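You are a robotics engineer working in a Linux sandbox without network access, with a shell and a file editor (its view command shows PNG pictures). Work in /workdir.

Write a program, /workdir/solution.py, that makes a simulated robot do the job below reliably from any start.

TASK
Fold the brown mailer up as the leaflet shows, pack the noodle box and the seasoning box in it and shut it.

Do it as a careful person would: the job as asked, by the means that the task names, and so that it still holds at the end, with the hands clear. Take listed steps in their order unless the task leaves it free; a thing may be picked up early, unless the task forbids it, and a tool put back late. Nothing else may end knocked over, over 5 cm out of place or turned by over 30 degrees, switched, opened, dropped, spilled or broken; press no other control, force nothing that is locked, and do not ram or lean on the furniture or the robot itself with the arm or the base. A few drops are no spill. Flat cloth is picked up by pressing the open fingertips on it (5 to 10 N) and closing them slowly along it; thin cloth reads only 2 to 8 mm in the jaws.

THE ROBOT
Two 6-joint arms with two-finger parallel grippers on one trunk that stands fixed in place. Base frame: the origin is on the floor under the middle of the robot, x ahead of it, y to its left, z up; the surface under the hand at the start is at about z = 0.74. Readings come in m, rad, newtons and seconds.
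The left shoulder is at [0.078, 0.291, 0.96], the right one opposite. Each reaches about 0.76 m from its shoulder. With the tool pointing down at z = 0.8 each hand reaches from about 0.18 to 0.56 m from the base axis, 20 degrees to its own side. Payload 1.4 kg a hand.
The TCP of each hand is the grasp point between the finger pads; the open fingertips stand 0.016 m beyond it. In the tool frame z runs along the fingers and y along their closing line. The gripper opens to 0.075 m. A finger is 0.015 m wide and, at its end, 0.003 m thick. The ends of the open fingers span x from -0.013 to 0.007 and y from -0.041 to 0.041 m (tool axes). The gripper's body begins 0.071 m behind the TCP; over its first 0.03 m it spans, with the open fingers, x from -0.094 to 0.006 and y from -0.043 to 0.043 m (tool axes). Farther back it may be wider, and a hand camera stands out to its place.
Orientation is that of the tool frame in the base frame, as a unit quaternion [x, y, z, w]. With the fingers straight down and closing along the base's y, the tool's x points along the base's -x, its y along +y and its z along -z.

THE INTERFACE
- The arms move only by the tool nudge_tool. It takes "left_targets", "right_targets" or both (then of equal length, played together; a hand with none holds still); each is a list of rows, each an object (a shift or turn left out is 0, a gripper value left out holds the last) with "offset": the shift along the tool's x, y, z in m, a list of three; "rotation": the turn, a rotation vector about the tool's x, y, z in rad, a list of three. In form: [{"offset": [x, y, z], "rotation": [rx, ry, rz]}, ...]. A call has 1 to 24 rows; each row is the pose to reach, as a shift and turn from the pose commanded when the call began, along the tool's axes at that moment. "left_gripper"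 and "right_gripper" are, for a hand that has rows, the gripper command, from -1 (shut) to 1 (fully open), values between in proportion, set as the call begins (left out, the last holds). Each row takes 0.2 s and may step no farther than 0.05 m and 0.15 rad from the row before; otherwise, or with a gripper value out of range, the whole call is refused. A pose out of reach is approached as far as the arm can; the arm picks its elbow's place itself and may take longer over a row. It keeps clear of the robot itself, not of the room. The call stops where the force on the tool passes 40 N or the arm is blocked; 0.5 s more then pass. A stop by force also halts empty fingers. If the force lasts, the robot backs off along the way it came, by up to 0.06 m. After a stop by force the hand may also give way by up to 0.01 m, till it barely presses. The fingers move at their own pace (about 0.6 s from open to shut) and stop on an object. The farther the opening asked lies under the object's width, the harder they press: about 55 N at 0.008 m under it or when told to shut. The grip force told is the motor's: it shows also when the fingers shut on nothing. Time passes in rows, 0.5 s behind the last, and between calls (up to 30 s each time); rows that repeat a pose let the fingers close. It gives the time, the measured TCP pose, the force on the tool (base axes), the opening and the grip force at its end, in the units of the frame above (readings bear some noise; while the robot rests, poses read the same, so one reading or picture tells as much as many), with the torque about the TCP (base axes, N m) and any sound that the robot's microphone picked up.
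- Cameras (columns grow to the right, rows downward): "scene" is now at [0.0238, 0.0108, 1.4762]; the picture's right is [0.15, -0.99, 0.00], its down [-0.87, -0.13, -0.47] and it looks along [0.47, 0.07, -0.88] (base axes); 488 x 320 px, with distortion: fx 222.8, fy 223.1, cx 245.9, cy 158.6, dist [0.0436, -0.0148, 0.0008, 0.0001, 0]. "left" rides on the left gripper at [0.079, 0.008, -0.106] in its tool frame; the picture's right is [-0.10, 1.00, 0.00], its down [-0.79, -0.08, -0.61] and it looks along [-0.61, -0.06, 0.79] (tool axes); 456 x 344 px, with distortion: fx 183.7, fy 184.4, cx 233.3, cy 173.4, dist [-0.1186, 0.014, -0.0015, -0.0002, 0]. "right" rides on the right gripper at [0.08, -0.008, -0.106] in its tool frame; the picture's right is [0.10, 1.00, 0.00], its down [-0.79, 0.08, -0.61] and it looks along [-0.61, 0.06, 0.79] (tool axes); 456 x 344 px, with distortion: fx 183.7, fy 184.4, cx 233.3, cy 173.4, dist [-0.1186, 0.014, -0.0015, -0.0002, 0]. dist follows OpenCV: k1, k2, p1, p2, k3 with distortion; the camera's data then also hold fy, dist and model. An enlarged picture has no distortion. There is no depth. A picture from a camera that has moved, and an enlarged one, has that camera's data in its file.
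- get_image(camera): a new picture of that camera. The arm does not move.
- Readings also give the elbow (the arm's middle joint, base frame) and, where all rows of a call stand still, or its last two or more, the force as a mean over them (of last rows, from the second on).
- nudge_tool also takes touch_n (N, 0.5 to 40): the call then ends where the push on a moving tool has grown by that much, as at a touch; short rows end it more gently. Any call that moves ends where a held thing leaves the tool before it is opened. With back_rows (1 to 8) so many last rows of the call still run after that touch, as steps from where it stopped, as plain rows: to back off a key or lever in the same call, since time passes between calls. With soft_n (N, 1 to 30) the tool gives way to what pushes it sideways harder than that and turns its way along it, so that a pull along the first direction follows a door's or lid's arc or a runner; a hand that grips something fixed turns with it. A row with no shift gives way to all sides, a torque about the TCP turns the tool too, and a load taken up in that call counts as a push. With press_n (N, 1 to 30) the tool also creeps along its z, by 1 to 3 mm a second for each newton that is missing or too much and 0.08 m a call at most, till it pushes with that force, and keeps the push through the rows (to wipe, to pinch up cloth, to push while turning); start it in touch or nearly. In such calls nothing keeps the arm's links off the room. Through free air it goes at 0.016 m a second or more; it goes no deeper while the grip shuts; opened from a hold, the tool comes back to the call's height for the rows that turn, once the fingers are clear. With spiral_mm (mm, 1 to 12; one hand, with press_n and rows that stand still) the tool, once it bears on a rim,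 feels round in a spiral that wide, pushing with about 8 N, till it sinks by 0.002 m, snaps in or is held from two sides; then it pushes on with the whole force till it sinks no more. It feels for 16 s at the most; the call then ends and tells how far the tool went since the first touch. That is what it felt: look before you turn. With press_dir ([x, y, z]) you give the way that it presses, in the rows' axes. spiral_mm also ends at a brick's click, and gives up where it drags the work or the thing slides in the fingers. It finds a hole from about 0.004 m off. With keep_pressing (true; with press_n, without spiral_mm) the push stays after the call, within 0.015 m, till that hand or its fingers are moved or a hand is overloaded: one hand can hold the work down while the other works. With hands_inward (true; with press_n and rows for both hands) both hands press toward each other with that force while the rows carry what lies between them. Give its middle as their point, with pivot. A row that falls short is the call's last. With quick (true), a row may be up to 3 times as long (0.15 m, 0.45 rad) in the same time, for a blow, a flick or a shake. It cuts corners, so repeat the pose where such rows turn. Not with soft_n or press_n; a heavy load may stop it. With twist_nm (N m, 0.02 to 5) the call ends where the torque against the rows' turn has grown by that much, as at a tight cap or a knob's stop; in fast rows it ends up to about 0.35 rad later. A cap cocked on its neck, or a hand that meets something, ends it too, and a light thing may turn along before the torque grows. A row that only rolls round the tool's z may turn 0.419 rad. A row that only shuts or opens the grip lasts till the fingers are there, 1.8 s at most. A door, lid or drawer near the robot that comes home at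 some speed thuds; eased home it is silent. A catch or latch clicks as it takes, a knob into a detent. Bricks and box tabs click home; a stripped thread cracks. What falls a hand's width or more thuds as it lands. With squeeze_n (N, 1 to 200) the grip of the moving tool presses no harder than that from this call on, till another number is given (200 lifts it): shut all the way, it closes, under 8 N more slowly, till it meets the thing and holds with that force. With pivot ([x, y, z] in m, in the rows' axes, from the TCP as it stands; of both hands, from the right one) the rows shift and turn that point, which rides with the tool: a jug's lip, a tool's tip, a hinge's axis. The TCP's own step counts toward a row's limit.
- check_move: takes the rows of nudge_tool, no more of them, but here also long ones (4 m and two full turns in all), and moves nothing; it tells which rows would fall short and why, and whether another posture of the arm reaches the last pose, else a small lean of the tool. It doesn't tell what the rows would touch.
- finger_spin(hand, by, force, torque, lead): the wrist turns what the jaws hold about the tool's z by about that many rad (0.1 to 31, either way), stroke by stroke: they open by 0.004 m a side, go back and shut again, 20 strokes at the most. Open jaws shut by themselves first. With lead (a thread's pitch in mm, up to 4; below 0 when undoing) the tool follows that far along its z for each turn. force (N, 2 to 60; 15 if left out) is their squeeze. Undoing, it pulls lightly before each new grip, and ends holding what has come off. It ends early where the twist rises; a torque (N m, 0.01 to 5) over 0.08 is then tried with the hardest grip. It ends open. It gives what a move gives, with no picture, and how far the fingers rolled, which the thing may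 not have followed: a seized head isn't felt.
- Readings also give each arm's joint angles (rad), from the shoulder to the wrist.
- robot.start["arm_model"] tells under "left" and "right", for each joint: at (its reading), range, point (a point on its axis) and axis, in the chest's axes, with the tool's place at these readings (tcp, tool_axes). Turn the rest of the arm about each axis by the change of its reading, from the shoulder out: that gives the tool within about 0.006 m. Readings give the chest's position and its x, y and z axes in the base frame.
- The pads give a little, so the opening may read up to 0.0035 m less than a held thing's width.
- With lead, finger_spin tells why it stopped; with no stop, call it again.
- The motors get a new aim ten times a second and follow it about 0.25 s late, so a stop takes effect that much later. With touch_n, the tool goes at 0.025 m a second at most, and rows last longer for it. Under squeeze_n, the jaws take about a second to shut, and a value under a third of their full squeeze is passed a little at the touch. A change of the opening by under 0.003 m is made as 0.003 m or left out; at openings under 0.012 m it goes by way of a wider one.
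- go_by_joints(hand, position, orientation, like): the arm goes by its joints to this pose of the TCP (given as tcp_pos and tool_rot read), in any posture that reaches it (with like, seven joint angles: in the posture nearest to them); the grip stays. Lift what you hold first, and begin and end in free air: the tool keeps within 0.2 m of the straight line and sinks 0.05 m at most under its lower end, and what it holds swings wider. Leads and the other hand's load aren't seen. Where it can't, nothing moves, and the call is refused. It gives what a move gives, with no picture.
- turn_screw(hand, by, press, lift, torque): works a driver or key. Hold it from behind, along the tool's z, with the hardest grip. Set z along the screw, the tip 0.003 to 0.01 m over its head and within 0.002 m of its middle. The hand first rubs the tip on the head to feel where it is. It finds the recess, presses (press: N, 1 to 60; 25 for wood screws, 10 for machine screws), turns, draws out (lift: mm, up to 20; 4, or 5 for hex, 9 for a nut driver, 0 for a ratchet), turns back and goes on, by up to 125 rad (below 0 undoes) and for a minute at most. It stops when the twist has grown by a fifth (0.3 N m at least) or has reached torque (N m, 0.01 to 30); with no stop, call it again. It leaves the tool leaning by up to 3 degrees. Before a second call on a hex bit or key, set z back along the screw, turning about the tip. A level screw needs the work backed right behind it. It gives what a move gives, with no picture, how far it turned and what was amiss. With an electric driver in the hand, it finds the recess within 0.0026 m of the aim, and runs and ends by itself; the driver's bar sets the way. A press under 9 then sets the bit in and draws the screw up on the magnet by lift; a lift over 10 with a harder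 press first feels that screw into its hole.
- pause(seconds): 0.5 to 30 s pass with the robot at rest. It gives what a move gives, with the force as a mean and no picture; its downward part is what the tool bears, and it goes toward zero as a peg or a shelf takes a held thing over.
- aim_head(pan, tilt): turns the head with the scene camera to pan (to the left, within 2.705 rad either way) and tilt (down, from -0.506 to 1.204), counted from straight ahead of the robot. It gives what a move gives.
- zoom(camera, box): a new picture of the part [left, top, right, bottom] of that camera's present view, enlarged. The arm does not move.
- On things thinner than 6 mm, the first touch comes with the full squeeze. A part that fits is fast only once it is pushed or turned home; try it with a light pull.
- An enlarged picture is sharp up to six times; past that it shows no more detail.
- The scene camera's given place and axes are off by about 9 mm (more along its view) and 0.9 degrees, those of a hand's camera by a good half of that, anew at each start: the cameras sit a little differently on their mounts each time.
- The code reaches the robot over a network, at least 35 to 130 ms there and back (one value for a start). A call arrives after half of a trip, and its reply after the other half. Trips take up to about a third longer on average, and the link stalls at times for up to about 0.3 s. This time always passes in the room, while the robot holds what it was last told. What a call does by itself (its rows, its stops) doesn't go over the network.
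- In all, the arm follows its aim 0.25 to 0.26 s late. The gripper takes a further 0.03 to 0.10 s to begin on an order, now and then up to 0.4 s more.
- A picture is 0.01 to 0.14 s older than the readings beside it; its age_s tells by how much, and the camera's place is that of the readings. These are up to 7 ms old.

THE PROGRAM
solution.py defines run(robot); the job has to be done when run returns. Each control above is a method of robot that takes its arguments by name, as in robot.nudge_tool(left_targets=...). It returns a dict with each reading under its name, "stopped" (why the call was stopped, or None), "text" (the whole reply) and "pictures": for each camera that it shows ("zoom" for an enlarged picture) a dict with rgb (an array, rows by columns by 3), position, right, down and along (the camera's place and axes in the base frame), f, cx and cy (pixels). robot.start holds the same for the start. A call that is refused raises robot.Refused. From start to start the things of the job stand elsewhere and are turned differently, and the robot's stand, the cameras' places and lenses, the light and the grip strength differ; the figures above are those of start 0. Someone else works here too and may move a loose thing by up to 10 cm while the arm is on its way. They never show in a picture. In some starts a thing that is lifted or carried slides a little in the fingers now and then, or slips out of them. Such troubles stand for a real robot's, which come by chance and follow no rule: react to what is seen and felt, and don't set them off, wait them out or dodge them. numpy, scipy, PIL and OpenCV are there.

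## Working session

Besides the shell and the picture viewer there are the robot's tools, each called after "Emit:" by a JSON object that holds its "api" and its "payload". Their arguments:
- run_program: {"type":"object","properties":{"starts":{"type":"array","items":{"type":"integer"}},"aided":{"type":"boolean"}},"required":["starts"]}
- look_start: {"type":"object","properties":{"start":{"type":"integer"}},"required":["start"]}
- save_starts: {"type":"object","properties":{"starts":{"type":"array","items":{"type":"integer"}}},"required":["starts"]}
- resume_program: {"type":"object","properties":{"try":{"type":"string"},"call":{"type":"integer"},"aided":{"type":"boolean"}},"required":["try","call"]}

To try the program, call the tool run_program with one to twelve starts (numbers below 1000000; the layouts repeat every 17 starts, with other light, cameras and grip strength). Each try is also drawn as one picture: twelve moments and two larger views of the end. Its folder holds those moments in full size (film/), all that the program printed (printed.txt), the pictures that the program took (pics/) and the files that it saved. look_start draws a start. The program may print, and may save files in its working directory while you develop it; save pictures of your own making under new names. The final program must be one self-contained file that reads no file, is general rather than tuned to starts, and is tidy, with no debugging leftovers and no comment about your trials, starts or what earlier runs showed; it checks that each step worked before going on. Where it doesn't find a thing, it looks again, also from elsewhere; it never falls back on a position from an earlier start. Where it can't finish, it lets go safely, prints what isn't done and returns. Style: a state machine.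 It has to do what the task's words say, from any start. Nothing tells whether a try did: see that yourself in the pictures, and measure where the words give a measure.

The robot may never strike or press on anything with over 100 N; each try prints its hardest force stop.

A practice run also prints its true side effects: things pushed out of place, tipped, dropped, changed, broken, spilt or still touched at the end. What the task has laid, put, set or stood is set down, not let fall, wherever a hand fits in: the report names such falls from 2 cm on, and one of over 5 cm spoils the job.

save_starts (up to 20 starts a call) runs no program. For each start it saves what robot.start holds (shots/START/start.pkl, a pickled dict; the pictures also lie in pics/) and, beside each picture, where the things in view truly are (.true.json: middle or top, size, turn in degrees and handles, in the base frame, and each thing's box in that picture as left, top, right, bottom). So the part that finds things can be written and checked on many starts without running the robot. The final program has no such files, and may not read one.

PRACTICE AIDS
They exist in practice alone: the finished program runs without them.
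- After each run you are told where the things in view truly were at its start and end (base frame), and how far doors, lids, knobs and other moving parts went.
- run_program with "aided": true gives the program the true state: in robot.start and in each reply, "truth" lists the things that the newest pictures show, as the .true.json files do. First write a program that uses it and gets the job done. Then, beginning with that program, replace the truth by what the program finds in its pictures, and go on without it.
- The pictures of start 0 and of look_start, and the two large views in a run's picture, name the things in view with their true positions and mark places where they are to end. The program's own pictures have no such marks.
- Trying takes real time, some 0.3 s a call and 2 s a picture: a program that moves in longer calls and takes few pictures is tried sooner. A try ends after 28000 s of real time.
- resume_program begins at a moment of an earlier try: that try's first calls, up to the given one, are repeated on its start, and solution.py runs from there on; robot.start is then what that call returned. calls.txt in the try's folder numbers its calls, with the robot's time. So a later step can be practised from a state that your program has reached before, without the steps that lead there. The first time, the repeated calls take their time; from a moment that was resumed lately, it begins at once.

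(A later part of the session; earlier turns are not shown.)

Emit:
{"api": "run_program", "payload": {"starts": [1,2,3,5,6,7,9,11], "aided": true}}

```text
start 1: the program crashed; ended at 0 s after 0 calls; force stops 0; side effects: none; picture: runs/056_start1/film.png
truly, at the start (base frame, m): brown mailer middle [0.476, -0.102, 0.741], turned -154.0 degrees; noodle box middle [0.371, 0.34, 0.751], turned 82.0 degrees; brown mailer inside top [0.478, -0.106, 0.743], turned -154.0 degrees; seasoning box middle [0.447, -0.473, 0.749], turned -58.0 degrees; brown mailer right back ear middle [0.407, -0.236, 0.741], turned to 0.0 degrees (shut 90.0, open 0.0); brown mailer right inner wall middle [0.297, -0.19, 0.741], turned to 0.0 degrees (shut 90.0, open 0.0); brown mailer right wall top middle [0.328, -0.175, 0.741], turned to -0.0 degrees (shut 90.0, open 0.0); brown mailer right outer wall middle [0.359, -0.16, 0.741], turned to -0.0 degrees (shut 90.0, open 0.0); brown mailer right lid wing middle [0.456, -0.313, 0.741], turned to 0.0 degrees (shut 90.0, open 0.0); brown mailer right front ear middle [0.328, -0.076, 0.741], turned to -0.0 degrees (shut 90.0, open 0.0); brown mailer back wall middle [0.516, -0.184, 0.741], turned to -0.0 degrees (shut 90.0, open 0.0); brown mailer lid middle [0.555, -0.263, 0.741], turned to -0.0 degrees (shut 90.0, open 0.0); brown mailer tuck flap middle [0.593, -0.34, 0.741], turned to -0.0 degrees (shut 90.0, open 0.0); brown mailer front wall middle [0.436, -0.022, 0.741], turned to 0.0 degrees (shut 90.0, open 0.0); brown mailer left back ear middle [0.624, -0.129, 0.741], turned to 0.0 degrees (shut 90.0, open 0.0); brown mailer left lid wing middle [0.654, -0.215, 0.741], turned to 0.0 degrees (shut 90.0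, open 0.0)
truly, at the end (base frame, m): brown mailer middle [0.476, -0.102, 0.741], turned -154.0 degrees; noodle box middle [0.371, 0.34, 0.751], turned 82.0 degrees; brown mailer inside top [0.478, -0.106, 0.743], turned -154.0 degrees; seasoning box middle [0.447, -0.473, 0.749], turned -58.0 degrees; brown mailer right back ear middle [0.407, -0.236, 0.741], turned to 0.0 degrees (shut 90.0, open 0.0); brown mailer right inner wall middle [0.297, -0.19, 0.741], turned to 0.0 degrees (shut 90.0, open 0.0); brown mailer right wall top middle [0.328, -0.175, 0.741], turned to -0.0 degrees (shut 90.0, open 0.0); brown mailer right outer wall middle [0.359, -0.16, 0.741], turned to -0.0 degrees (shut 90.0, open 0.0); brown mailer right lid wing middle [0.456, -0.313, 0.741], turned to 0.0 degrees (shut 90.0, open 0.0); brown mailer right front ear middle [0.328, -0.076, 0.741], turned to -0.0 degrees (shut 90.0, open 0.0); brown mailer back wall middle [0.516, -0.184, 0.741], turned to -0.0 degrees (shut 90.0, open 0.0); brown mailer lid middle [0.555, -0.263, 0.741], turned to -0.0 degrees (shut 90.0, open 0.0); brown mailer tuck flap middle [0.593, -0.34, 0.741], turned to -0.0 degrees (shut 90.0, open 0.0); brown mailer front wall middle [0.436, -0.022, 0.741], turned to 0.0 degrees (shut 90.0, open 0.0); brown mailer left back ear middle [0.624, -0.129, 0.741], turned to 0.0 degrees (shut 90.0, open 0.0); brown mailer left lid wing middle [0.654, -0.215, 0.741], turned to 0.0 degrees (shut 90.0, open 0.0)
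truly, parts that move: brown mailer right back ear turns from 90 (shut) to 0 (open) degrees: 0 at the start, 0 to 0 on the way, 0 at the end; brown mailer right inner wall turns from 90 (shut) to 0 (open) degrees: 0 at the start, 0 to 0 on the way, 0 at the end; brown mailer right wall top turns from 90 (shut) to 0 (open) degrees: -0 at the start, -0 to -0 on the way, -0 at the end; brown mailer right outer wall turns from 90 (shut) to 0 (open) degrees: -0 at the start, -0 to -0 on the way, -0 at the end; brown mailer right lid wing turns from 90 (shut) to 0 (open) degrees: 0 at the start, 0 to 0 on the way, 0 at the end; brown mailer right front ear turns from 90 (shut) to 0 (open) degrees: -0 at the start, -0 to -0 on the way, -0 at the end; brown mailer back wall turns from 90 (shut) to 0 (open) degrees: -0 at the start, -0 to -0 on the way, -0 at the end; brown mailer lid turns from 90 (shut) to 0 (open) degrees: -0 at the start, -0 to -0 on the way, -0 at the end
Traceback (most recent call last):
  File "solution.py", line 2166, in run
    try: run_states(robot)
         ~~~~~~~~~~^^^^^^^
  File "solution.py", line 2075, in run_states
    checkpoint(job, name)
    ~~~~~~~~~~^^^^^^^^^^^
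  File "solution.py", line 2161, in checkpoint
    w.state=name; _ck(w,name.replace(' the','').replace(' ','_')+('%d'%w.failures if w.failures else ''))
                  ~~~^^^^^^^^^^^^^^^^^^^^^^^^^^^^^^^^^^^^^^^^^^^^^^^^^^^^^^^^^^^^^^^^^^^^^^^^^^^^^^^^^^^^
  File "solution.py", line 2149, in checkpoint
    w.heard = ''; _classes(); pickle.dump((w.robot.n, w.robot.angles, _enc(w, {})), open('ck_%s.pkl' % name, 'wb')); log('== checkpoint', name, 'call', w.robot.n, 't %.0f' % w.robot.t, w.robot.tstr())
                                                                                                                     ~~~^^^^^^^^^^^^^^^^^^^^^^^^^^^^^^^^^^^^^^^^^^^^^^^^^^^^^^^^^^^^^^^^^^^^^^^^^^^^^^^^
  File "solution.py", line 2093, in log
    def log(*a): print(*a, file=_LOG, flush=True)
                 ~~~~~^^^^^^^^^^^^^^^^^^^^^^^^^^^
TypeError: print() got an unexpected keyword argument 'file'

During handling of the above exception, another exception occurred:

Traceback (most recent call last):
  File "solution.py", line 2168, in run
    except Exception: log('** CRASH',traceback.format_exc()[-900:])
                      ~~~^^^^^^^^^^^^^^^^^^^^^^^^^^^^^^^^^^^^^^^^^^
  File "solution.py", line 2093, in log
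    def log(*a): print(*a, file=_LOG, flush=True)
                 ~~~~~^^^^^^^^^^^^^^^^^^^^^^^^^^^
TypeError: print() got an unexpected keyword argument 'file'

start 2: the program crashed; ended at 0 s after 0 calls; force stops 0; side effects: none; picture: runs/056_start2/film.png
truly, at the start (base frame, m): brown mailer middle [0.455, 0.065, 0.741], turned -50.0 degrees; noodle box middle [0.437, 0.374, 0.751], turned -117.0 degrees; brown mailer inside top [0.458, 0.067, 0.743], turned -50.0 degrees; seasoning box middle [0.37, -0.159, 0.749], turned 110.0 degrees; brown mailer left inner wall middle [0.328, 0.218, 0.741], turned to 0.0 degrees (shut 90.0, open 0.0); brown mailer left wall top middle [0.35, 0.192, 0.741], turned to 0.0 degrees (shut 90.0, open 0.0); brown mailer left lid wing middle [0.523, 0.264, 0.741], turned to 0.0 degrees (shut 90.0, open 0.0); brown mailer left back ear middle [0.447, 0.215, 0.741], turned to 0.0 degrees (shut 90.0, open 0.0); brown mailer left outer wall middle [0.372, 0.165, 0.741], turned to -0.0 degrees (shut 90.0, open 0.0)
truly, at the end (base frame, m): brown mailer middle [0.455, 0.065, 0.741], turned -50.0 degrees; noodle box middle [0.437, 0.374, 0.751], turned -117.0 degrees; brown mailer inside top [0.458, 0.067, 0.743], turned -50.0 degrees; seasoning box middle [0.37, -0.159, 0.749], turned 110.0 degrees; brown mailer left inner wall middle [0.328, 0.218, 0.741], turned to 0.0 degrees (shut 90.0, open 0.0); brown mailer left wall top middle [0.35, 0.192, 0.741], turned to 0.0 degrees (shut 90.0, open 0.0); brown mailer left lid wing middle [0.523, 0.264, 0.741], turned to 0.0 degrees (shut 90.0, open 0.0); brown mailer left back ear middle [0.447, 0.215, 0.741], turned to 0.0 degrees (shut 90.0, open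 0.0); brown mailer left outer wall middle [0.372, 0.165, 0.741], turned to -0.0 degrees (shut 90.0, open 0.0)
truly, parts that move: brown mailer left inner wall turns from 90 (shut) to 0 (open) degrees: 0 at the start, 0 to 0 on the way, 0 at the end; brown mailer left wall top turns from 90 (shut) to 0 (open) degrees: 0 at the start, 0 to 0 on the way, 0 at the end; brown mailer left lid wing turns from 90 (shut) to 0 (open) degrees: 0 at the start, 0 to 0 on the way, 0 at the end; brown mailer left back ear turns from 90 (shut) to 0 (open) degrees: 0 at the start, 0 to 0 on the way, 0 at the end; brown mailer left outer wall turns from 90 (shut) to 0 (open) degrees: -0 at the start, -0 to -0 on the way, -0 at the end
Traceback (most recent call last):
  File "solution.py", line 2166, in run
    try: run_states(robot)
         ~~~~~~~~~~^^^^^^^
  File "solution.py", line 2075, in run_states
    checkpoint(job, name)
    ~~~~~~~~~~^^^^^^^^^^^
  File "solution.py", line 2161, in checkpoint
    w.state=name; _ck(w,name.replace(' the','').replace(' ','_')+('%d'%w.failures if w.failures else ''))
                  ~~~^^^^^^^^^^^^^^^^^^^^^^^^^^^^^^^^^^^^^^^^^^^^^^^^^^^^^^^^^^^^^^^^^^^^^^^^^^^^^^^^^^^^
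  File "solution.py", line 2149, in checkpoint
    w.heard = ''; _classes(); pickle.dump((w.robot.n, w.robot.angles, _enc(w, {})), open('ck_%s.pkl' % name, 'wb')); log('== checkpoint', name, 'call', w.robot.n, 't %.0f' % w.robot.t, w.robot.tstr())
                                                                                                                     ~~~^^^^^^^^^^^^^^^^^^^^^^^^^^^^^^^^^^^^^^^^^^^^^^^^^^^^^^^^^^^^^^^^^^^^^^^^^^^^^^^^
  File "solution.py", line 2093, in log
    def log(*a): print(*a, file=_LOG, flush=True)
                 ~~~~~^^^^^^^^^^^^^^^^^^^^^^^^^^^
TypeError: print() got an unexpected keyword argument 'file'

During handling of the above exception, another exception occurred:

Traceback (most recent call last):
  File "solution.py", line 2168, in run
    except Exception: log('** CRASH',traceback.format_exc()[-900:])
                      ~~~^^^^^^^^^^^^^^^^^^^^^^^^^^^^^^^^^^^^^^^^^^
  File "solution.py", line 2093, in log
    def log(*a): print(*a, file=_LOG, flush=True)
                 ~~~~~^^^^^^^^^^^^^^^^^^^^^^^^^^^
TypeError: print() got an unexpected keyword argument 'file'

start 3: the program crashed; ended at 0 s after 0 calls; force stops 0; side effects: none; picture: runs/056_start3/film.png
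truly, at the start (base frame, m): brown mailer middle [0.329, -0.082, 0.741], turned -34.0 degrees; noodle box middle [0.351, 0.305, 0.751], turned -41.0 degrees; brown mailer inside top [0.332, -0.079, 0.743], turned -34.0 degrees; seasoning box middle [0.267, -0.331, 0.749], turned -11.0 degrees; brown mailer right front ear middle [0.38, -0.224, 0.741], turned to -0.0 degrees (shut 90.0, open 0.0); brown mailer front wall middle [0.279, -0.157, 0.741], turned to 0.0 degrees (shut 90.0, open 0.0); brown mailer right outer wall middle [0.437, -0.155, 0.741], turned to -0.0 degrees (shut 90.0, open 0.0); brown mailer right wall top middle [0.466, -0.175, 0.741], turned to 0.0 degrees (shut 90.0, open 0.0); brown mailer left back ear middle [0.279, 0.06, 0.741], turned to 0.0 degrees (shut 90.0, open 0.0); brown mailer right inner wall middle [0.494, -0.194, 0.741], turned to 0.0 degrees (shut 90.0, open 0.0); brown mailer left outer wall middle [0.222, -0.009, 0.741], turned to -0.0 degrees (shut 90.0, open 0.0); brown mailer left wall top middle [0.193, 0.01, 0.741], turned to -0.0 degrees (shut 90.0, open 0.0); brown mailer left lid wing middle [0.339, 0.129, 0.741], turned to 0.0 degrees (shut 90.0, open 0.0); brown mailer left inner wall middle [0.165, 0.03, 0.741], turned to -0.0 degrees (shut 90.0, open 0.0); brown mailer right back ear middle [0.48, -0.076, 0.741], turned to 0.0 degrees (shut 90.0, open 0.0); brown mailer back wall middle [0.38, -0.007, 0.741], turned to -0.0 degrees (shut 90.0, open 0.0)
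truly, at the end (base frame, m): brown mailer middle [0.329, -0.082, 0.741], turned -34.0 degrees; noodle box middle [0.351, 0.305, 0.751], turned -41.0 degrees; brown mailer inside top [0.332, -0.079, 0.743], turned -34.0 degrees; seasoning box middle [0.267, -0.331, 0.749], turned -11.0 degrees; brown mailer right front ear middle [0.38, -0.224, 0.741], turned to -0.0 degrees (shut 90.0, open 0.0); brown mailer front wall middle [0.279, -0.157, 0.741], turned to 0.0 degrees (shut 90.0, open 0.0); brown mailer right outer wall middle [0.437, -0.155, 0.741], turned to -0.0 degrees (shut 90.0, open 0.0); brown mailer right wall top middle [0.466, -0.175, 0.741], turned to 0.0 degrees (shut 90.0, open 0.0); brown mailer left back ear middle [0.279, 0.06, 0.741], turned to 0.0 degrees (shut 90.0, open 0.0); brown mailer right inner wall middle [0.494, -0.194, 0.741], turned to 0.0 degrees (shut 90.0, open 0.0); brown mailer left outer wall middle [0.222, -0.009, 0.741], turned to -0.0 degrees (shut 90.0, open 0.0); brown mailer left wall top middle [0.193, 0.01, 0.741], turned to -0.0 degrees (shut 90.0, open 0.0); brown mailer left lid wing middle [0.339, 0.129, 0.741], turned to 0.0 degrees (shut 90.0, open 0.0); brown mailer left inner wall middle [0.165, 0.03, 0.741], turned to -0.0 degrees (shut 90.0, open 0.0); brown mailer right back ear middle [0.48, -0.076, 0.741], turned to 0.0 degrees (shut 90.0, open 0.0); brown mailer back wall middle [0.38, -0.007, 0.741], turned to -0.0 degrees (shut 90.0, open 0.0)
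truly, parts that move: brown mailer right front ear turns from 90 (shut) to 0 (open) degrees: -0 at the start, -0 to -0 on the way, -0 at the end; brown mailer front wall turns from 90 (shut) to 0 (open) degrees: 0 at the start, 0 to 0 on the way, 0 at the end; brown mailer right outer wall turns from 90 (shut) to 0 (open) degrees: -0 at the start, -0 to -0 on the way, -0 at the end; brown mailer right wall top turns from 90 (shut) to 0 (open) degrees: 0 at the start, 0 to 0 on the way, 0 at the end; brown mailer left back ear turns from 90 (shut) to 0 (open) degrees: 0 at the start, 0 to 0 on the way, 0 at the end; brown mailer right inner wall turns from 90 (shut) to 0 (open) degrees: 0 at the start, 0 to 0 on the way, 0 at the end; brown mailer left outer wall turns from 90 (shut) to 0 (open) degrees: -0 at the start, -0 to -0 on the way, -0 at the end; brown mailer left wall top turns from 90 (shut) to 0 (open) degrees: -0 at the start, -0 to -0 on the way, -0 at the end
Traceback (most recent call last):
  File "solution.py", line 2166, in run
    try: run_states(robot)
         ~~~~~~~~~~^^^^^^^
  File "solution.py", line 2075, in run_states
    checkpoint(job, name)
    ~~~~~~~~~~^^^^^^^^^^^
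  File "solution.py", line 2161, in checkpoint
    w.state=name; _ck(w,name.replace(' the','').replace(' ','_')+('%d'%w.failures if w.failures else ''))
                  ~~~^^^^^^^^^^^^^^^^^^^^^^^^^^^^^^^^^^^^^^^^^^^^^^^^^^^^^^^^^^^^^^^^^^^^^^^^^^^^^^^^^^^^
  File "solution.py", line 2149, in checkpoint
    w.heard = ''; _classes(); pickle.dump((w.robot.n, w.robot.angles, _enc(w, {})), open('ck_%s.pkl' % name, 'wb')); log('== checkpoint', name, 'call', w.robot.n, 't %.0f' % w.robot.t, w.robot.tstr())
                                                                                                                     ~~~^^^^^^^^^^^^^^^^^^^^^^^^^^^^^^^^^^^^^^^^^^^^^^^^^^^^^^^^^^^^^^^^^^^^^^^^^^^^^^^^
  File "solution.py", line 2093, in log
    def log(*a): print(*a, file=_LOG, flush=True)
                 ~~~~~^^^^^^^^^^^^^^^^^^^^^^^^^^^
TypeError: print() got an unexpected keyword argument 'file'

During handling of the above exception, another exception occurred:

Traceback (most recent call last):
  File "solution.py", line 2168, in run
    except Exception: log('** CRASH',traceback.format_exc()[-900:])
                      ~~~^^^^^^^^^^^^^^^^^^^^^^^^^^^^^^^^^^^^^^^^^^
  File "solution.py", line 2093, in log
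    def log(*a): print(*a, file=_LOG, flush=True)
                 ~~~~~^^^^^^^^^^^^^^^^^^^^^^^^^^^
TypeError: print() got an unexpected keyword argument 'file'

start 5: the program crashed; ended at 0 s after 0 calls; force stops 0; side effects: none; picture: runs/056_start5/film.png
truly, at the start (base frame, m): brown mailer middle [0.448, 0.194, 0.741], turned -31.0 degrees; noodle box middle [0.287, 0.537, 0.751], turned 59.0 degrees; brown mailer inside top [0.45, 0.197, 0.743], turned -31.0 degrees; seasoning box middle [0.421, -0.107, 0.749], turned -138.0 degrees; brown mailer left inner wall middle [0.277, 0.296, 0.741], turned to 0.0 degrees (shut 90.0, open 0.0); brown mailer left wall top middle [0.307, 0.278, 0.741], turned to 0.0 degrees (shut 90.0, open 0.0); brown mailer left outer wall middle [0.337, 0.26, 0.741], turned to -0.0 degrees (shut 90.0, open 0.0); brown mailer left front ear middle [0.298, 0.179, 0.741], turned to -0.0 degrees (shut 90.0, open 0.0); brown mailer front wall middle [0.402, 0.116, 0.741], turned to 0.0 degrees (shut 90.0, open 0.0); brown mailer left back ear middle [0.39, 0.332, 0.741], turned to 0.0 degrees (shut 90.0, open 0.0); brown mailer right front ear middle [0.506, 0.055, 0.741], turned to -0.0 degrees (shut 90.0, open 0.0); brown mailer left lid wing middle [0.446, 0.405, 0.741], turned to 0.0 degrees (shut 90.0, open 0.0); brown mailer back wall middle [0.495, 0.271, 0.741], turned to -0.0 degrees (shut 90.0, open 0.0); brown mailer lid middle [0.54, 0.348, 0.741], turned to -0.0 degrees (shut 90.0, open 0.0); brown mailer right outer wall middle [0.56, 0.127, 0.741], turned to -0.0 degrees (shut 90.0, open 0.0); brown mailer right wall top middle [0.59, 0.109, 0.741], turned to 0.0 degrees (shut 90.0, open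 0.0)
truly, at the end (base frame, m): brown mailer middle [0.448, 0.194, 0.741], turned -31.0 degrees; noodle box middle [0.287, 0.537, 0.751], turned 59.0 degrees; brown mailer inside top [0.45, 0.197, 0.743], turned -31.0 degrees; seasoning box middle [0.421, -0.107, 0.749], turned -138.0 degrees; brown mailer left inner wall middle [0.277, 0.296, 0.741], turned to 0.0 degrees (shut 90.0, open 0.0); brown mailer left wall top middle [0.307, 0.278, 0.741], turned to 0.0 degrees (shut 90.0, open 0.0); brown mailer left outer wall middle [0.337, 0.26, 0.741], turned to -0.0 degrees (shut 90.0, open 0.0); brown mailer left front ear middle [0.298, 0.179, 0.741], turned to -0.0 degrees (shut 90.0, open 0.0); brown mailer front wall middle [0.402, 0.116, 0.741], turned to 0.0 degrees (shut 90.0, open 0.0); brown mailer left back ear middle [0.39, 0.332, 0.741], turned to 0.0 degrees (shut 90.0, open 0.0); brown mailer right front ear middle [0.506, 0.055, 0.741], turned to -0.0 degrees (shut 90.0, open 0.0); brown mailer left lid wing middle [0.446, 0.405, 0.741], turned to 0.0 degrees (shut 90.0, open 0.0); brown mailer back wall middle [0.495, 0.271, 0.741], turned to -0.0 degrees (shut 90.0, open 0.0); brown mailer lid middle [0.54, 0.348, 0.741], turned to -0.0 degrees (shut 90.0, open 0.0); brown mailer right outer wall middle [0.56, 0.127, 0.741], turned to -0.0 degrees (shut 90.0, open 0.0); brown mailer right wall top middle [0.59, 0.109, 0.741], turned to 0.0 degrees (shut 90.0, open 0.0)
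truly, parts that move: brown mailer left inner wall turns from 90 (shut) to 0 (open) degrees: 0 at the start, 0 to 0 on the way, 0 at the end; brown mailer left wall top turns from 90 (shut) to 0 (open) degrees: 0 at the start, 0 to 0 on the way, 0 at the end; brown mailer left outer wall turns from 90 (shut) to 0 (open) degrees: -0 at the start, -0 to -0 on the way, -0 at the end; brown mailer left front ear turns from 90 (shut) to 0 (open) degrees: -0 at the start, -0 to -0 on the way, -0 at the end; brown mailer front wall turns from 90 (shut) to 0 (open) degrees: 0 at the start, 0 to 0 on the way, 0 at the end; brown mailer left back ear turns from 90 (shut) to 0 (open) degrees: 0 at the start, 0 to 0 on the way, 0 at the end; brown mailer right front ear turns from 90 (shut) to 0 (open) degrees: -0 at the start, -0 to -0 on the way, -0 at the end; brown mailer left lid wing turns from 90 (shut) to 0 (open) degrees: 0 at the start, 0 to 0 on the way, 0 at the end
Traceback (most recent call last):
  File "solution.py", line 2166, in run
    try: run_states(robot)
         ~~~~~~~~~~^^^^^^^
  File "solution.py", line 2075, in run_states
    checkpoint(job, name)
    ~~~~~~~~~~^^^^^^^^^^^
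  File "solution.py", line 2161, in checkpoint
    w.state=name; _ck(w,name.replace(' the','').replace(' ','_')+('%d'%w.failures if w.failures else ''))
                  ~~~^^^^^^^^^^^^^^^^^^^^^^^^^^^^^^^^^^^^^^^^^^^^^^^^^^^^^^^^^^^^^^^^^^^^^^^^^^^^^^^^^^^^
  File "solution.py", line 2149, in checkpoint
    w.heard = ''; _classes(); pickle.dump((w.robot.n, w.robot.angles, _enc(w, {})), open('ck_%s.pkl' % name, 'wb')); log('== checkpoint', name, 'call', w.robot.n, 't %.0f' % w.robot.t, w.robot.tstr())
                                                                                                                     ~~~^^^^^^^^^^^^^^^^^^^^^^^^^^^^^^^^^^^^^^^^^^^^^^^^^^^^^^^^^^^^^^^^^^^^^^^^^^^^^^^^
  File "solution.py", line 2093, in log
    def log(*a): print(*a, file=_LOG, flush=True)
                 ~~~~~^^^^^^^^^^^^^^^^^^^^^^^^^^^
TypeError: print() got an unexpected keyword argument 'file'

During handling of the above exception, another exception occurred:

Traceback (most recent call last):
  File "solution.py", line 2168, in run
    except Exception: log('** CRASH',traceback.format_exc()[-900:])
                      ~~~^^^^^^^^^^^^^^^^^^^^^^^^^^^^^^^^^^^^^^^^^^
  File "solution.py", line 2093, in log
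    def log(*a): print(*a, file=_LOG, flush=True)
                 ~~~~~^^^^^^^^^^^^^^^^^^^^^^^^^^^
TypeError: print() got an unexpected keyword argument 'file'

start 6: the program crashed; ended at 0 s after 0 calls; force stops 0; side effects: none; picture: runs/056_start6/film.png
truly, at the start (base frame, m): brown mailer middle [0.458, 0.033, 0.741], turned -34.0 degrees; noodle box middle [0.338, 0.306, 0.751], turned 43.0 degrees; brown mailer inside top [0.46, 0.037, 0.743], turned -34.0 degrees; seasoning box middle [0.396, -0.371, 0.749], turned 133.0 degrees; brown mailer front wall middle [0.407, -0.041, 0.741], turned to 0.0 degrees (shut 90.0, open 0.0); brown mailer left front ear middle [0.307, 0.027, 0.741], turned to -0.0 degrees (shut 90.0, open 0.0); brown mailer left inner wall middle [0.293, 0.145, 0.741], turned to 0.0 degrees (shut 90.0, open 0.0); brown mailer left wall top middle [0.321, 0.126, 0.741], turned to 0.0 degrees (shut 90.0, open 0.0); brown mailer left outer wall middle [0.35, 0.106, 0.741], turned to -0.0 degrees (shut 90.0, open 0.0); brown mailer right front ear middle [0.508, -0.108, 0.741], turned to -0.0 degrees (shut 90.0, open 0.0); brown mailer left back ear middle [0.407, 0.175, 0.741], turned to 0.0 degrees (shut 90.0, open 0.0); brown mailer right outer wall middle [0.566, -0.039, 0.741], turned to -0.0 degrees (shut 90.0, open 0.0); brown mailer left lid wing middle [0.467, 0.244, 0.741], turned to 0.0 degrees (shut 90.0, open 0.0); brown mailer back wall middle [0.508, 0.109, 0.741], turned to -0.0 degrees (shut 90.0, open 0.0); brown mailer right wall top middle [0.594, -0.059, 0.741], turned to 0.0 degrees (shut 90.0, open 0.0); brown mailer right inner wall middle [0.623, -0.078, 0.741], turned to 0.0 degrees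 (shut 90.0, open 0.0)
truly, at the end (base frame, m): brown mailer middle [0.458, 0.033, 0.741], turned -34.0 degrees; noodle box middle [0.338, 0.306, 0.751], turned 43.0 degrees; brown mailer inside top [0.46, 0.037, 0.743], turned -34.0 degrees; seasoning box middle [0.396, -0.371, 0.749], turned 133.0 degrees; brown mailer front wall middle [0.407, -0.041, 0.741], turned to 0.0 degrees (shut 90.0, open 0.0); brown mailer left front ear middle [0.307, 0.027, 0.741], turned to -0.0 degrees (shut 90.0, open 0.0); brown mailer left inner wall middle [0.293, 0.145, 0.741], turned to 0.0 degrees (shut 90.0, open 0.0); brown mailer left wall top middle [0.321, 0.126, 0.741], turned to 0.0 degrees (shut 90.0, open 0.0); brown mailer left outer wall middle [0.35, 0.106, 0.741], turned to -0.0 degrees (shut 90.0, open 0.0); brown mailer right front ear middle [0.508, -0.108, 0.741], turned to -0.0 degrees (shut 90.0, open 0.0); brown mailer left back ear middle [0.407, 0.175, 0.741], turned to 0.0 degrees (shut 90.0, open 0.0); brown mailer right outer wall middle [0.566, -0.039, 0.741], turned to -0.0 degrees (shut 90.0, open 0.0); brown mailer left lid wing middle [0.467, 0.244, 0.741], turned to 0.0 degrees (shut 90.0, open 0.0); brown mailer back wall middle [0.508, 0.109, 0.741], turned to -0.0 degrees (shut 90.0, open 0.0); brown mailer right wall top middle [0.594, -0.059, 0.741], turned to 0.0 degrees (shut 90.0, open 0.0); brown mailer right inner wall middle [0.623, -0.078, 0.741], turned to 0.0 degrees (shut 90.0, open 0.0)
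truly, parts that move: brown mailer front wall turns from 90 (shut) to 0 (open) degrees: 0 at the start, 0 to 0 on the way, 0 at the end; brown mailer left front ear turns from 90 (shut) to 0 (open) degrees: -0 at the start, -0 to -0 on the way, -0 at the end; brown mailer left inner wall turns from 90 (shut) to 0 (open) degrees: 0 at the start, 0 to 0 on the way, 0 at the end; brown mailer left wall top turns from 90 (shut) to 0 (open) degrees: 0 at the start, 0 to 0 on the way, 0 at the end; brown mailer left outer wall turns from 90 (shut) to 0 (open) degrees: -0 at the start, -0 to -0 on the way, -0 at the end; brown mailer right front ear turns from 90 (shut) to 0 (open) degrees: -0 at the start, -0 to -0 on the way, -0 at the end; brown mailer left back ear turns from 90 (shut) to 0 (open) degrees: 0 at the start, 0 to 0 on the way, 0 at the end; brown mailer right outer wall turns from 90 (shut) to 0 (open) degrees: -0 at the start, -0 to -0 on the way, -0 at the end
Traceback (most recent call last):
  File "solution.py", line 2166, in run
    try: run_states(robot)
         ~~~~~~~~~~^^^^^^^
  File "solution.py", line 2075, in run_states
    checkpoint(job, name)
    ~~~~~~~~~~^^^^^^^^^^^
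  File "solution.py", line 2161, in checkpoint
    w.state=name; _ck(w,name.replace(' the','').replace(' ','_')+('%d'%w.failures if w.failures else ''))
                  ~~~^^^^^^^^^^^^^^^^^^^^^^^^^^^^^^^^^^^^^^^^^^^^^^^^^^^^^^^^^^^^^^^^^^^^^^^^^^^^^^^^^^^^
  File "solution.py", line 2149, in checkpoint
    w.heard = ''; _classes(); pickle.dump((w.robot.n, w.robot.angles, _enc(w, {})), open('ck_%s.pkl' % name, 'wb')); log('== checkpoint', name, 'call', w.robot.n, 't %.0f' % w.robot.t, w.robot.tstr())
                                                                                                                     ~~~^^^^^^^^^^^^^^^^^^^^^^^^^^^^^^^^^^^^^^^^^^^^^^^^^^^^^^^^^^^^^^^^^^^^^^^^^^^^^^^^
  File "solution.py", line 2093, in log
    def log(*a): print(*a, file=_LOG, flush=True)
                 ~~~~~^^^^^^^^^^^^^^^^^^^^^^^^^^^
TypeError: print() got an unexpected keyword argument 'file'

During handling of the above exception, another exception occurred:

Traceback (most recent call last):
  File "solution.py", line 2168, in run
    except Exception: log('** CRASH',traceback.format_exc()[-900:])
                      ~~~^^^^^^^^^^^^^^^^^^^^^^^^^^^^^^^^^^^^^^^^^^
  File "solution.py", line 2093, in log
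    def log(*a): print(*a, file=_LOG, flush=True)
                 ~~~~~^^^^^^^^^^^^^^^^^^^^^^^^^^^
TypeError: print() got an unexpected keyword argument 'file'

start 7: the program crashed; ended at 0 s after 0 calls; force stops 0; side effects: none; picture: runs/056_start7/film.png
truly, at the start (base frame, m): brown mailer middle [0.431, 0.215, 0.741], turned -57.0 degrees; noodle box middle [0.519, 0.543, 0.751], turned 24.0 degrees; brown mailer inside top [0.435, 0.218, 0.743], turned -57.0 degrees; seasoning box middle [0.443, -0.121, 0.749], turned -124.0 degrees; brown mailer right front ear middle [0.423, 0.065, 0.741], turned to -0.0 degrees (shut 90.0, open 0.0); brown mailer front wall middle [0.356, 0.166, 0.741], turned to 0.0 degrees (shut 90.0, open 0.0); brown mailer left inner wall middle [0.323, 0.382, 0.741], turned to 0.0 degrees (shut 90.0, open 0.0); brown mailer right outer wall middle [0.502, 0.106, 0.741], turned to -0.0 degrees (shut 90.0, open 0.0); brown mailer left front ear middle [0.291, 0.268, 0.741], turned to -0.0 degrees (shut 90.0, open 0.0); brown mailer right wall top middle [0.521, 0.077, 0.741], turned to 0.0 degrees (shut 90.0, open 0.0); brown mailer left wall top middle [0.341, 0.354, 0.741], turned to 0.0 degrees (shut 90.0, open 0.0); brown mailer right inner wall middle [0.54, 0.049, 0.741], turned to 0.0 degrees (shut 90.0, open 0.0); brown mailer left outer wall middle [0.36, 0.324, 0.741], turned to -0.0 degrees (shut 90.0, open 0.0); brown mailer left back ear middle [0.44, 0.366, 0.741], turned to 0.0 degrees (shut 90.0, open 0.0); brown mailer right back ear middle [0.572, 0.163, 0.741], turned to 0.0 degrees (shut 90.0, open 0.0); brown mailer back wall middle [0.507, 0.265, 0.741], turned to -0.0 degrees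 (shut 90.0, open 0.0)
truly, at the end (base frame, m): brown mailer middle [0.431, 0.215, 0.741], turned -57.0 degrees; noodle box middle [0.519, 0.543, 0.751], turned 24.0 degrees; brown mailer inside top [0.435, 0.218, 0.743], turned -57.0 degrees; seasoning box middle [0.443, -0.121, 0.749], turned -124.0 degrees; brown mailer right front ear middle [0.423, 0.065, 0.741], turned to -0.0 degrees (shut 90.0, open 0.0); brown mailer front wall middle [0.356, 0.166, 0.741], turned to 0.0 degrees (shut 90.0, open 0.0); brown mailer left inner wall middle [0.323, 0.382, 0.741], turned to 0.0 degrees (shut 90.0, open 0.0); brown mailer right outer wall middle [0.502, 0.106, 0.741], turned to -0.0 degrees (shut 90.0, open 0.0); brown mailer left front ear middle [0.291, 0.268, 0.741], turned to -0.0 degrees (shut 90.0, open 0.0); brown mailer right wall top middle [0.521, 0.077, 0.741], turned to 0.0 degrees (shut 90.0, open 0.0); brown mailer left wall top middle [0.341, 0.354, 0.741], turned to 0.0 degrees (shut 90.0, open 0.0); brown mailer right inner wall middle [0.54, 0.049, 0.741], turned to 0.0 degrees (shut 90.0, open 0.0); brown mailer left outer wall middle [0.36, 0.324, 0.741], turned to -0.0 degrees (shut 90.0, open 0.0); brown mailer left back ear middle [0.44, 0.366, 0.741], turned to 0.0 degrees (shut 90.0, open 0.0); brown mailer right back ear middle [0.572, 0.163, 0.741], turned to 0.0 degrees (shut 90.0, open 0.0); brown mailer back wall middle [0.507, 0.265, 0.741], turned to -0.0 degrees (shut 90.0, open 0.0)
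truly, parts that move: brown mailer right front ear turns from 90 (shut) to 0 (open) degrees: -0 at the start, -0 to -0 on the way, -0 at the end; brown mailer front wall turns from 90 (shut) to 0 (open) degrees: 0 at the start, 0 to 0 on the way, 0 at the end; brown mailer left inner wall turns from 90 (shut) to 0 (open) degrees: 0 at the start, 0 to 0 on the way, 0 at the end; brown mailer right outer wall turns from 90 (shut) to 0 (open) degrees: -0 at the start, -0 to -0 on the way, -0 at the end; brown mailer left front ear turns from 90 (shut) to 0 (open) degrees: -0 at the start, -0 to -0 on the way, -0 at the end; brown mailer right wall top turns from 90 (shut) to 0 (open) degrees: 0 at the start, 0 to 0 on the way, 0 at the end; brown mailer left wall top turns from 90 (shut) to 0 (open) degrees: 0 at the start, 0 to 0 on the way, 0 at the end; brown mailer right inner wall turns from 90 (shut) to 0 (open) degrees: 0 at the start, 0 to 0 on the way, 0 at the end
Traceback (most recent call last):
  File "solution.py", line 2166, in run
    try: run_states(robot)
         ~~~~~~~~~~^^^^^^^
  File "solution.py", line 2075, in run_states
    checkpoint(job, name)
    ~~~~~~~~~~^^^^^^^^^^^
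  File "solution.py", line 2161, in checkpoint
    w.state=name; _ck(w,name.replace(' the','').replace(' ','_')+('%d'%w.failures if w.failures else ''))
                  ~~~^^^^^^^^^^^^^^^^^^^^^^^^^^^^^^^^^^^^^^^^^^^^^^^^^^^^^^^^^^^^^^^^^^^^^^^^^^^^^^^^^^^^
  File "solution.py", line 2149, in checkpoint
    w.heard = ''; _classes(); pickle.dump((w.robot.n, w.robot.angles, _enc(w, {})), open('ck_%s.pkl' % name, 'wb')); log('== checkpoint', name, 'call', w.robot.n, 't %.0f' % w.robot.t, w.robot.tstr())
                                                                                                                     ~~~^^^^^^^^^^^^^^^^^^^^^^^^^^^^^^^^^^^^^^^^^^^^^^^^^^^^^^^^^^^^^^^^^^^^^^^^^^^^^^^^
  File "solution.py", line 2093, in log
    def log(*a): print(*a, file=_LOG, flush=True)
                 ~~~~~^^^^^^^^^^^^^^^^^^^^^^^^^^^
TypeError: print() got an unexpected keyword argument 'file'

During handling of the above exception, another exception occurred:

Traceback (most recent call last):
  File "solution.py", line 2168, in run
    except Exception: log('** CRASH',traceback.format_exc()[-900:])
                      ~~~^^^^^^^^^^^^^^^^^^^^^^^^^^^^^^^^^^^^^^^^^^
  File "solution.py", line 2093, in log
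    def log(*a): print(*a, file=_LOG, flush=True)
                 ~~~~~^^^^^^^^^^^^^^^^^^^^^^^^^^^
TypeError: print() got an unexpected keyword argument 'file'

start 9: the program crashed; ended at 0 s after 0 calls; force stops 0; side effects: none; picture: runs/056_start9/film.png
truly, at the start (base frame, m): brown mailer middle [0.46, 0.088, 0.741], turned -150.0 degrees; noodle box middle [0.475, 0.331, 0.751], turned -151.0 degrees; brown mailer inside top [0.462, 0.084, 0.743], turned -150.0 degrees; seasoning box middle [0.428, -0.321, 0.749], turned -12.0 degrees; brown mailer right back ear middle [0.399, -0.05, 0.741], turned to 0.0 degrees (shut 90.0, open 0.0); brown mailer right inner wall middle [0.287, -0.012, 0.741], turned to -0.0 degrees (shut 90.0, open 0.0); brown mailer right wall top middle [0.317, 0.006, 0.741], turned to -0.0 degrees (shut 90.0, open 0.0); brown mailer right lid wing middle [0.454, -0.123, 0.741], turned to 0.0 degrees (shut 90.0, open 0.0); brown mailer right outer wall middle [0.347, 0.023, 0.741], turned to -0.0 degrees (shut 90.0, open 0.0); brown mailer right front ear middle [0.31, 0.105, 0.741], turned to -0.0 degrees (shut 90.0, open 0.0); brown mailer back wall middle [0.505, 0.009, 0.741], turned to -0.0 degrees (shut 90.0, open 0.0); brown mailer lid middle [0.549, -0.068, 0.741], turned to -0.0 degrees (shut 90.0, open 0.0); brown mailer tuck flap middle [0.592, -0.142, 0.741], turned to -0.0 degrees (shut 90.0, open 0.0); brown mailer front wall middle [0.415, 0.166, 0.741], turned to 0.0 degrees (shut 90.0, open 0.0); brown mailer left lid wing middle [0.645, -0.013, 0.741], turned to 0.0 degrees (shut 90.0, open 0.0); brown mailer left back ear middle [0.609, 0.071, 0.741], turned to 0.0 degrees (shut 90.0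, open 0.0)
truly, at the end (base frame, m): brown mailer middle [0.46, 0.088, 0.741], turned -150.0 degrees; noodle box middle [0.475, 0.331, 0.751], turned -151.0 degrees; brown mailer inside top [0.462, 0.084, 0.743], turned -150.0 degrees; seasoning box middle [0.428, -0.321, 0.749], turned -12.0 degrees; brown mailer right back ear middle [0.399, -0.05, 0.741], turned to 0.0 degrees (shut 90.0, open 0.0); brown mailer right inner wall middle [0.287, -0.012, 0.741], turned to -0.0 degrees (shut 90.0, open 0.0); brown mailer right wall top middle [0.317, 0.006, 0.741], turned to -0.0 degrees (shut 90.0, open 0.0); brown mailer right lid wing middle [0.454, -0.123, 0.741], turned to 0.0 degrees (shut 90.0, open 0.0); brown mailer right outer wall middle [0.347, 0.023, 0.741], turned to -0.0 degrees (shut 90.0, open 0.0); brown mailer right front ear middle [0.31, 0.105, 0.741], turned to -0.0 degrees (shut 90.0, open 0.0); brown mailer back wall middle [0.505, 0.009, 0.741], turned to -0.0 degrees (shut 90.0, open 0.0); brown mailer lid middle [0.549, -0.068, 0.741], turned to -0.0 degrees (shut 90.0, open 0.0); brown mailer tuck flap middle [0.592, -0.142, 0.741], turned to -0.0 degrees (shut 90.0, open 0.0); brown mailer front wall middle [0.415, 0.166, 0.741], turned to 0.0 degrees (shut 90.0, open 0.0); brown mailer left lid wing middle [0.645, -0.013, 0.741], turned to 0.0 degrees (shut 90.0, open 0.0); brown mailer left back ear middle [0.609, 0.071, 0.741], turned to 0.0 degrees (shut 90.0, open 0.0)
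truly, parts that move: brown mailer right back ear turns from 90 (shut) to 0 (open) degrees: 0 at the start, 0 to 0 on the way, 0 at the end; brown mailer right inner wall turns from 90 (shut) to 0 (open) degrees: -0 at the start, -0 to -0 on the way, -0 at the end; brown mailer right wall top turns from 90 (shut) to 0 (open) degrees: -0 at the start, -0 to -0 on the way, -0 at the end; brown mailer right lid wing turns from 90 (shut) to 0 (open) degrees: 0 at the start, 0 to 0 on the way, 0 at the end; brown mailer right outer wall turns from 90 (shut) to 0 (open) degrees: -0 at the start, -0 to -0 on the way, -0 at the end; brown mailer right front ear turns from 90 (shut) to 0 (open) degrees: -0 at the start, -0 to -0 on the way, -0 at the end; brown mailer back wall turns from 90 (shut) to 0 (open) degrees: -0 at the start, -0 to -0 on the way, -0 at the end; brown mailer lid turns from 90 (shut) to 0 (open) degrees: -0 at the start, -0 to -0 on the way, -0 at the end
Traceback (most recent call last):
  File "solution.py", line 2166, in run
    try: run_states(robot)
         ~~~~~~~~~~^^^^^^^
  File "solution.py", line 2075, in run_states
    checkpoint(job, name)
    ~~~~~~~~~~^^^^^^^^^^^
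  File "solution.py", line 2161, in checkpoint
    w.state=name; _ck(w,name.replace(' the','').replace(' ','_')+('%d'%w.failures if w.failures else ''))
                  ~~~^^^^^^^^^^^^^^^^^^^^^^^^^^^^^^^^^^^^^^^^^^^^^^^^^^^^^^^^^^^^^^^^^^^^^^^^^^^^^^^^^^^^
  File "solution.py", line 2149, in checkpoint
    w.heard = ''; _classes(); pickle.dump((w.robot.n, w.robot.angles, _enc(w, {})), open('ck_%s.pkl' % name, 'wb')); log('== checkpoint', name, 'call', w.robot.n, 't %.0f' % w.robot.t, w.robot.tstr())
                                                                                                                     ~~~^^^^^^^^^^^^^^^^^^^^^^^^^^^^^^^^^^^^^^^^^^^^^^^^^^^^^^^^^^^^^^^^^^^^^^^^^^^^^^^^
  File "solution.py", line 2093, in log
    def log(*a): print(*a, file=_LOG, flush=True)
                 ~~~~~^^^^^^^^^^^^^^^^^^^^^^^^^^^
TypeError: print() got an unexpected keyword argument 'file'

During handling of the above exception, another exception occurred:

Traceback (most recent call last):
  File "solution.py", line 2168, in run
    except Exception: log('** CRASH',traceback.format_exc()[-900:])
                      ~~~^^^^^^^^^^^^^^^^^^^^^^^^^^^^^^^^^^^^^^^^^^
  File "solution.py", line 2093, in log
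    def log(*a): print(*a, file=_LOG, flush=True)
                 ~~~~~^^^^^^^^^^^^^^^^^^^^^^^^^^^
TypeError: print() got an unexpected keyword argument 'file'

start 11: the program crashed; ended at 0 s after 0 calls; force stops 0; side effects: none; picture: runs/056_start11/film.png
truly, at the start (base frame, m): brown mailer middle [0.34, -0.002, 0.741], turned -139.0 degrees; noodle box middle [0.36, 0.34, 0.751], turned 31.0 degrees; brown mailer inside top [0.342, -0.005, 0.743], turned -139.0 degrees; seasoning box middle [0.369, -0.495, 0.749], turned -111.0 degrees; brown mailer right back ear middle [0.307, -0.149, 0.741], turned to 0.0 degrees (shut 90.0, open 0.0); brown mailer front wall middle [0.281, 0.066, 0.741], turned to 0.0 degrees (shut 90.0, open 0.0); brown mailer right outer wall middle [0.242, -0.087, 0.741], turned to -0.0 degrees (shut 90.0, open 0.0); brown mailer right wall top middle [0.215, -0.11, 0.741], turned to -0.0 degrees (shut 90.0, open 0.0); brown mailer right lid wing middle [0.374, -0.211, 0.741], turned to 0.0 degrees (shut 90.0, open 0.0); brown mailer right inner wall middle [0.189, -0.132, 0.741], turned to 0.0 degrees (shut 90.0, open 0.0); brown mailer right front ear middle [0.19, -0.014, 0.741], turned to -0.0 degrees (shut 90.0, open 0.0); brown mailer left front ear middle [0.373, 0.144, 0.741], turned to -0.0 degrees (shut 90.0, open 0.0); brown mailer back wall middle [0.399, -0.071, 0.741], turned to -0.0 degrees (shut 90.0, open 0.0); brown mailer lid middle [0.457, -0.138, 0.741], turned to -0.0 degrees (shut 90.0, open 0.0); brown mailer left outer wall middle [0.438, 0.083, 0.741], turned to -0.0 degrees (shut 90.0, open 0.0); brown mailer left wall top middle [0.465, 0.106, 0.741], turned to 0.0 degrees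 (shut 90.0, open 0.0)
truly, at the end (base frame, m): brown mailer middle [0.34, -0.002, 0.741], turned -139.0 degrees; noodle box middle [0.36, 0.34, 0.751], turned 31.0 degrees; brown mailer inside top [0.342, -0.005, 0.743], turned -139.0 degrees; seasoning box middle [0.369, -0.495, 0.749], turned -111.0 degrees; brown mailer right back ear middle [0.307, -0.149, 0.741], turned to 0.0 degrees (shut 90.0, open 0.0); brown mailer front wall middle [0.281, 0.066, 0.741], turned to 0.0 degrees (shut 90.0, open 0.0); brown mailer right outer wall middle [0.242, -0.087, 0.741], turned to -0.0 degrees (shut 90.0, open 0.0); brown mailer right wall top middle [0.215, -0.11, 0.741], turned to -0.0 degrees (shut 90.0, open 0.0); brown mailer right lid wing middle [0.374, -0.211, 0.741], turned to 0.0 degrees (shut 90.0, open 0.0); brown mailer right inner wall middle [0.189, -0.132, 0.741], turned to 0.0 degrees (shut 90.0, open 0.0); brown mailer right front ear middle [0.19, -0.014, 0.741], turned to -0.0 degrees (shut 90.0, open 0.0); brown mailer left front ear middle [0.373, 0.144, 0.741], turned to -0.0 degrees (shut 90.0, open 0.0); brown mailer back wall middle [0.399, -0.071, 0.741], turned to -0.0 degrees (shut 90.0, open 0.0); brown mailer lid middle [0.457, -0.138, 0.741], turned to -0.0 degrees (shut 90.0, open 0.0); brown mailer left outer wall middle [0.438, 0.083, 0.741], turned to -0.0 degrees (shut 90.0, open 0.0); brown mailer left wall top middle [0.465, 0.106, 0.741], turned to 0.0 degrees (shut 90.0, open 0.0)
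truly, parts that move: brown mailer right back ear turns from 90 (shut) to 0 (open) degrees: 0 at the start, 0 to 0 on the way, 0 at the end; brown mailer front wall turns from 90 (shut) to 0 (open) degrees: 0 at the start, 0 to 0 on the way, 0 at the end; brown mailer right outer wall turns from 90 (shut) to 0 (open) degrees: -0 at the start, -0 to -0 on the way, -0 at the end; brown mailer right wall top turns from 90 (shut) to 0 (open) degrees: -0 at the start, -0 to -0 on the way, -0 at the end; brown mailer right lid wing turns from 90 (shut) to 0 (open) degrees: 0 at the start, 0 to 0 on the way, 0 at the end; brown mailer right inner wall turns from 90 (shut) to 0 (open) degrees: 0 at the start, 0 to 0 on the way, 0 at the end; brown mailer right front ear turns from 90 (shut) to 0 (open) degrees: -0 at the start, -0 to -0 on the way, -0 at the end; brown mailer left front ear turns from 90 (shut) to 0 (open) degrees: -0 at the start, -0 to -0 on the way, -0 at the end
Traceback (most recent call last):
  File "solution.py", line 2166, in run
    try: run_states(robot)
         ~~~~~~~~~~^^^^^^^
  File "solution.py", line 2075, in run_states
    checkpoint(job, name)
    ~~~~~~~~~~^^^^^^^^^^^
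  File "solution.py", line 2161, in checkpoint
    w.state=name; _ck(w,name.replace(' the','').replace(' ','_')+('%d'%w.failures if w.failures else ''))
                  ~~~^^^^^^^^^^^^^^^^^^^^^^^^^^^^^^^^^^^^^^^^^^^^^^^^^^^^^^^^^^^^^^^^^^^^^^^^^^^^^^^^^^^^
  File "solution.py", line 2149, in checkpoint
    w.heard = ''; _classes(); pickle.dump((w.robot.n, w.robot.angles, _enc(w, {})), open('ck_%s.pkl' % name, 'wb')); log('== checkpoint', name, 'call', w.robot.n, 't %.0f' % w.robot.t, w.robot.tstr())
                                                                                                                     ~~~^^^^^^^^^^^^^^^^^^^^^^^^^^^^^^^^^^^^^^^^^^^^^^^^^^^^^^^^^^^^^^^^^^^^^^^^^^^^^^^^
  File "solution.py", line 2093, in log
    def log(*a): print(*a, file=_LOG, flush=True)
                 ~~~~~^^^^^^^^^^^^^^^^^^^^^^^^^^^
TypeError: print() got an unexpected keyword argument 'file'

During handling of the above exception, another exception occurred:

Traceback (most recent call last):
  File "solution.py", line 2168, in run
    except Exception: log('** CRASH',traceback.format_exc()[-900:])
                      ~~~^^^^^^^^^^^^^^^^^^^^^^^^^^^^^^^^^^^^^^^^^^
  File "solution.py", line 2093, in log
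    def log(*a): print(*a, file=_LOG, flush=True)
                 ~~~~~^^^^^^^^^^^^^^^^^^^^^^^^^^^
TypeError: print() got an unexpected keyword argument 'file'
```

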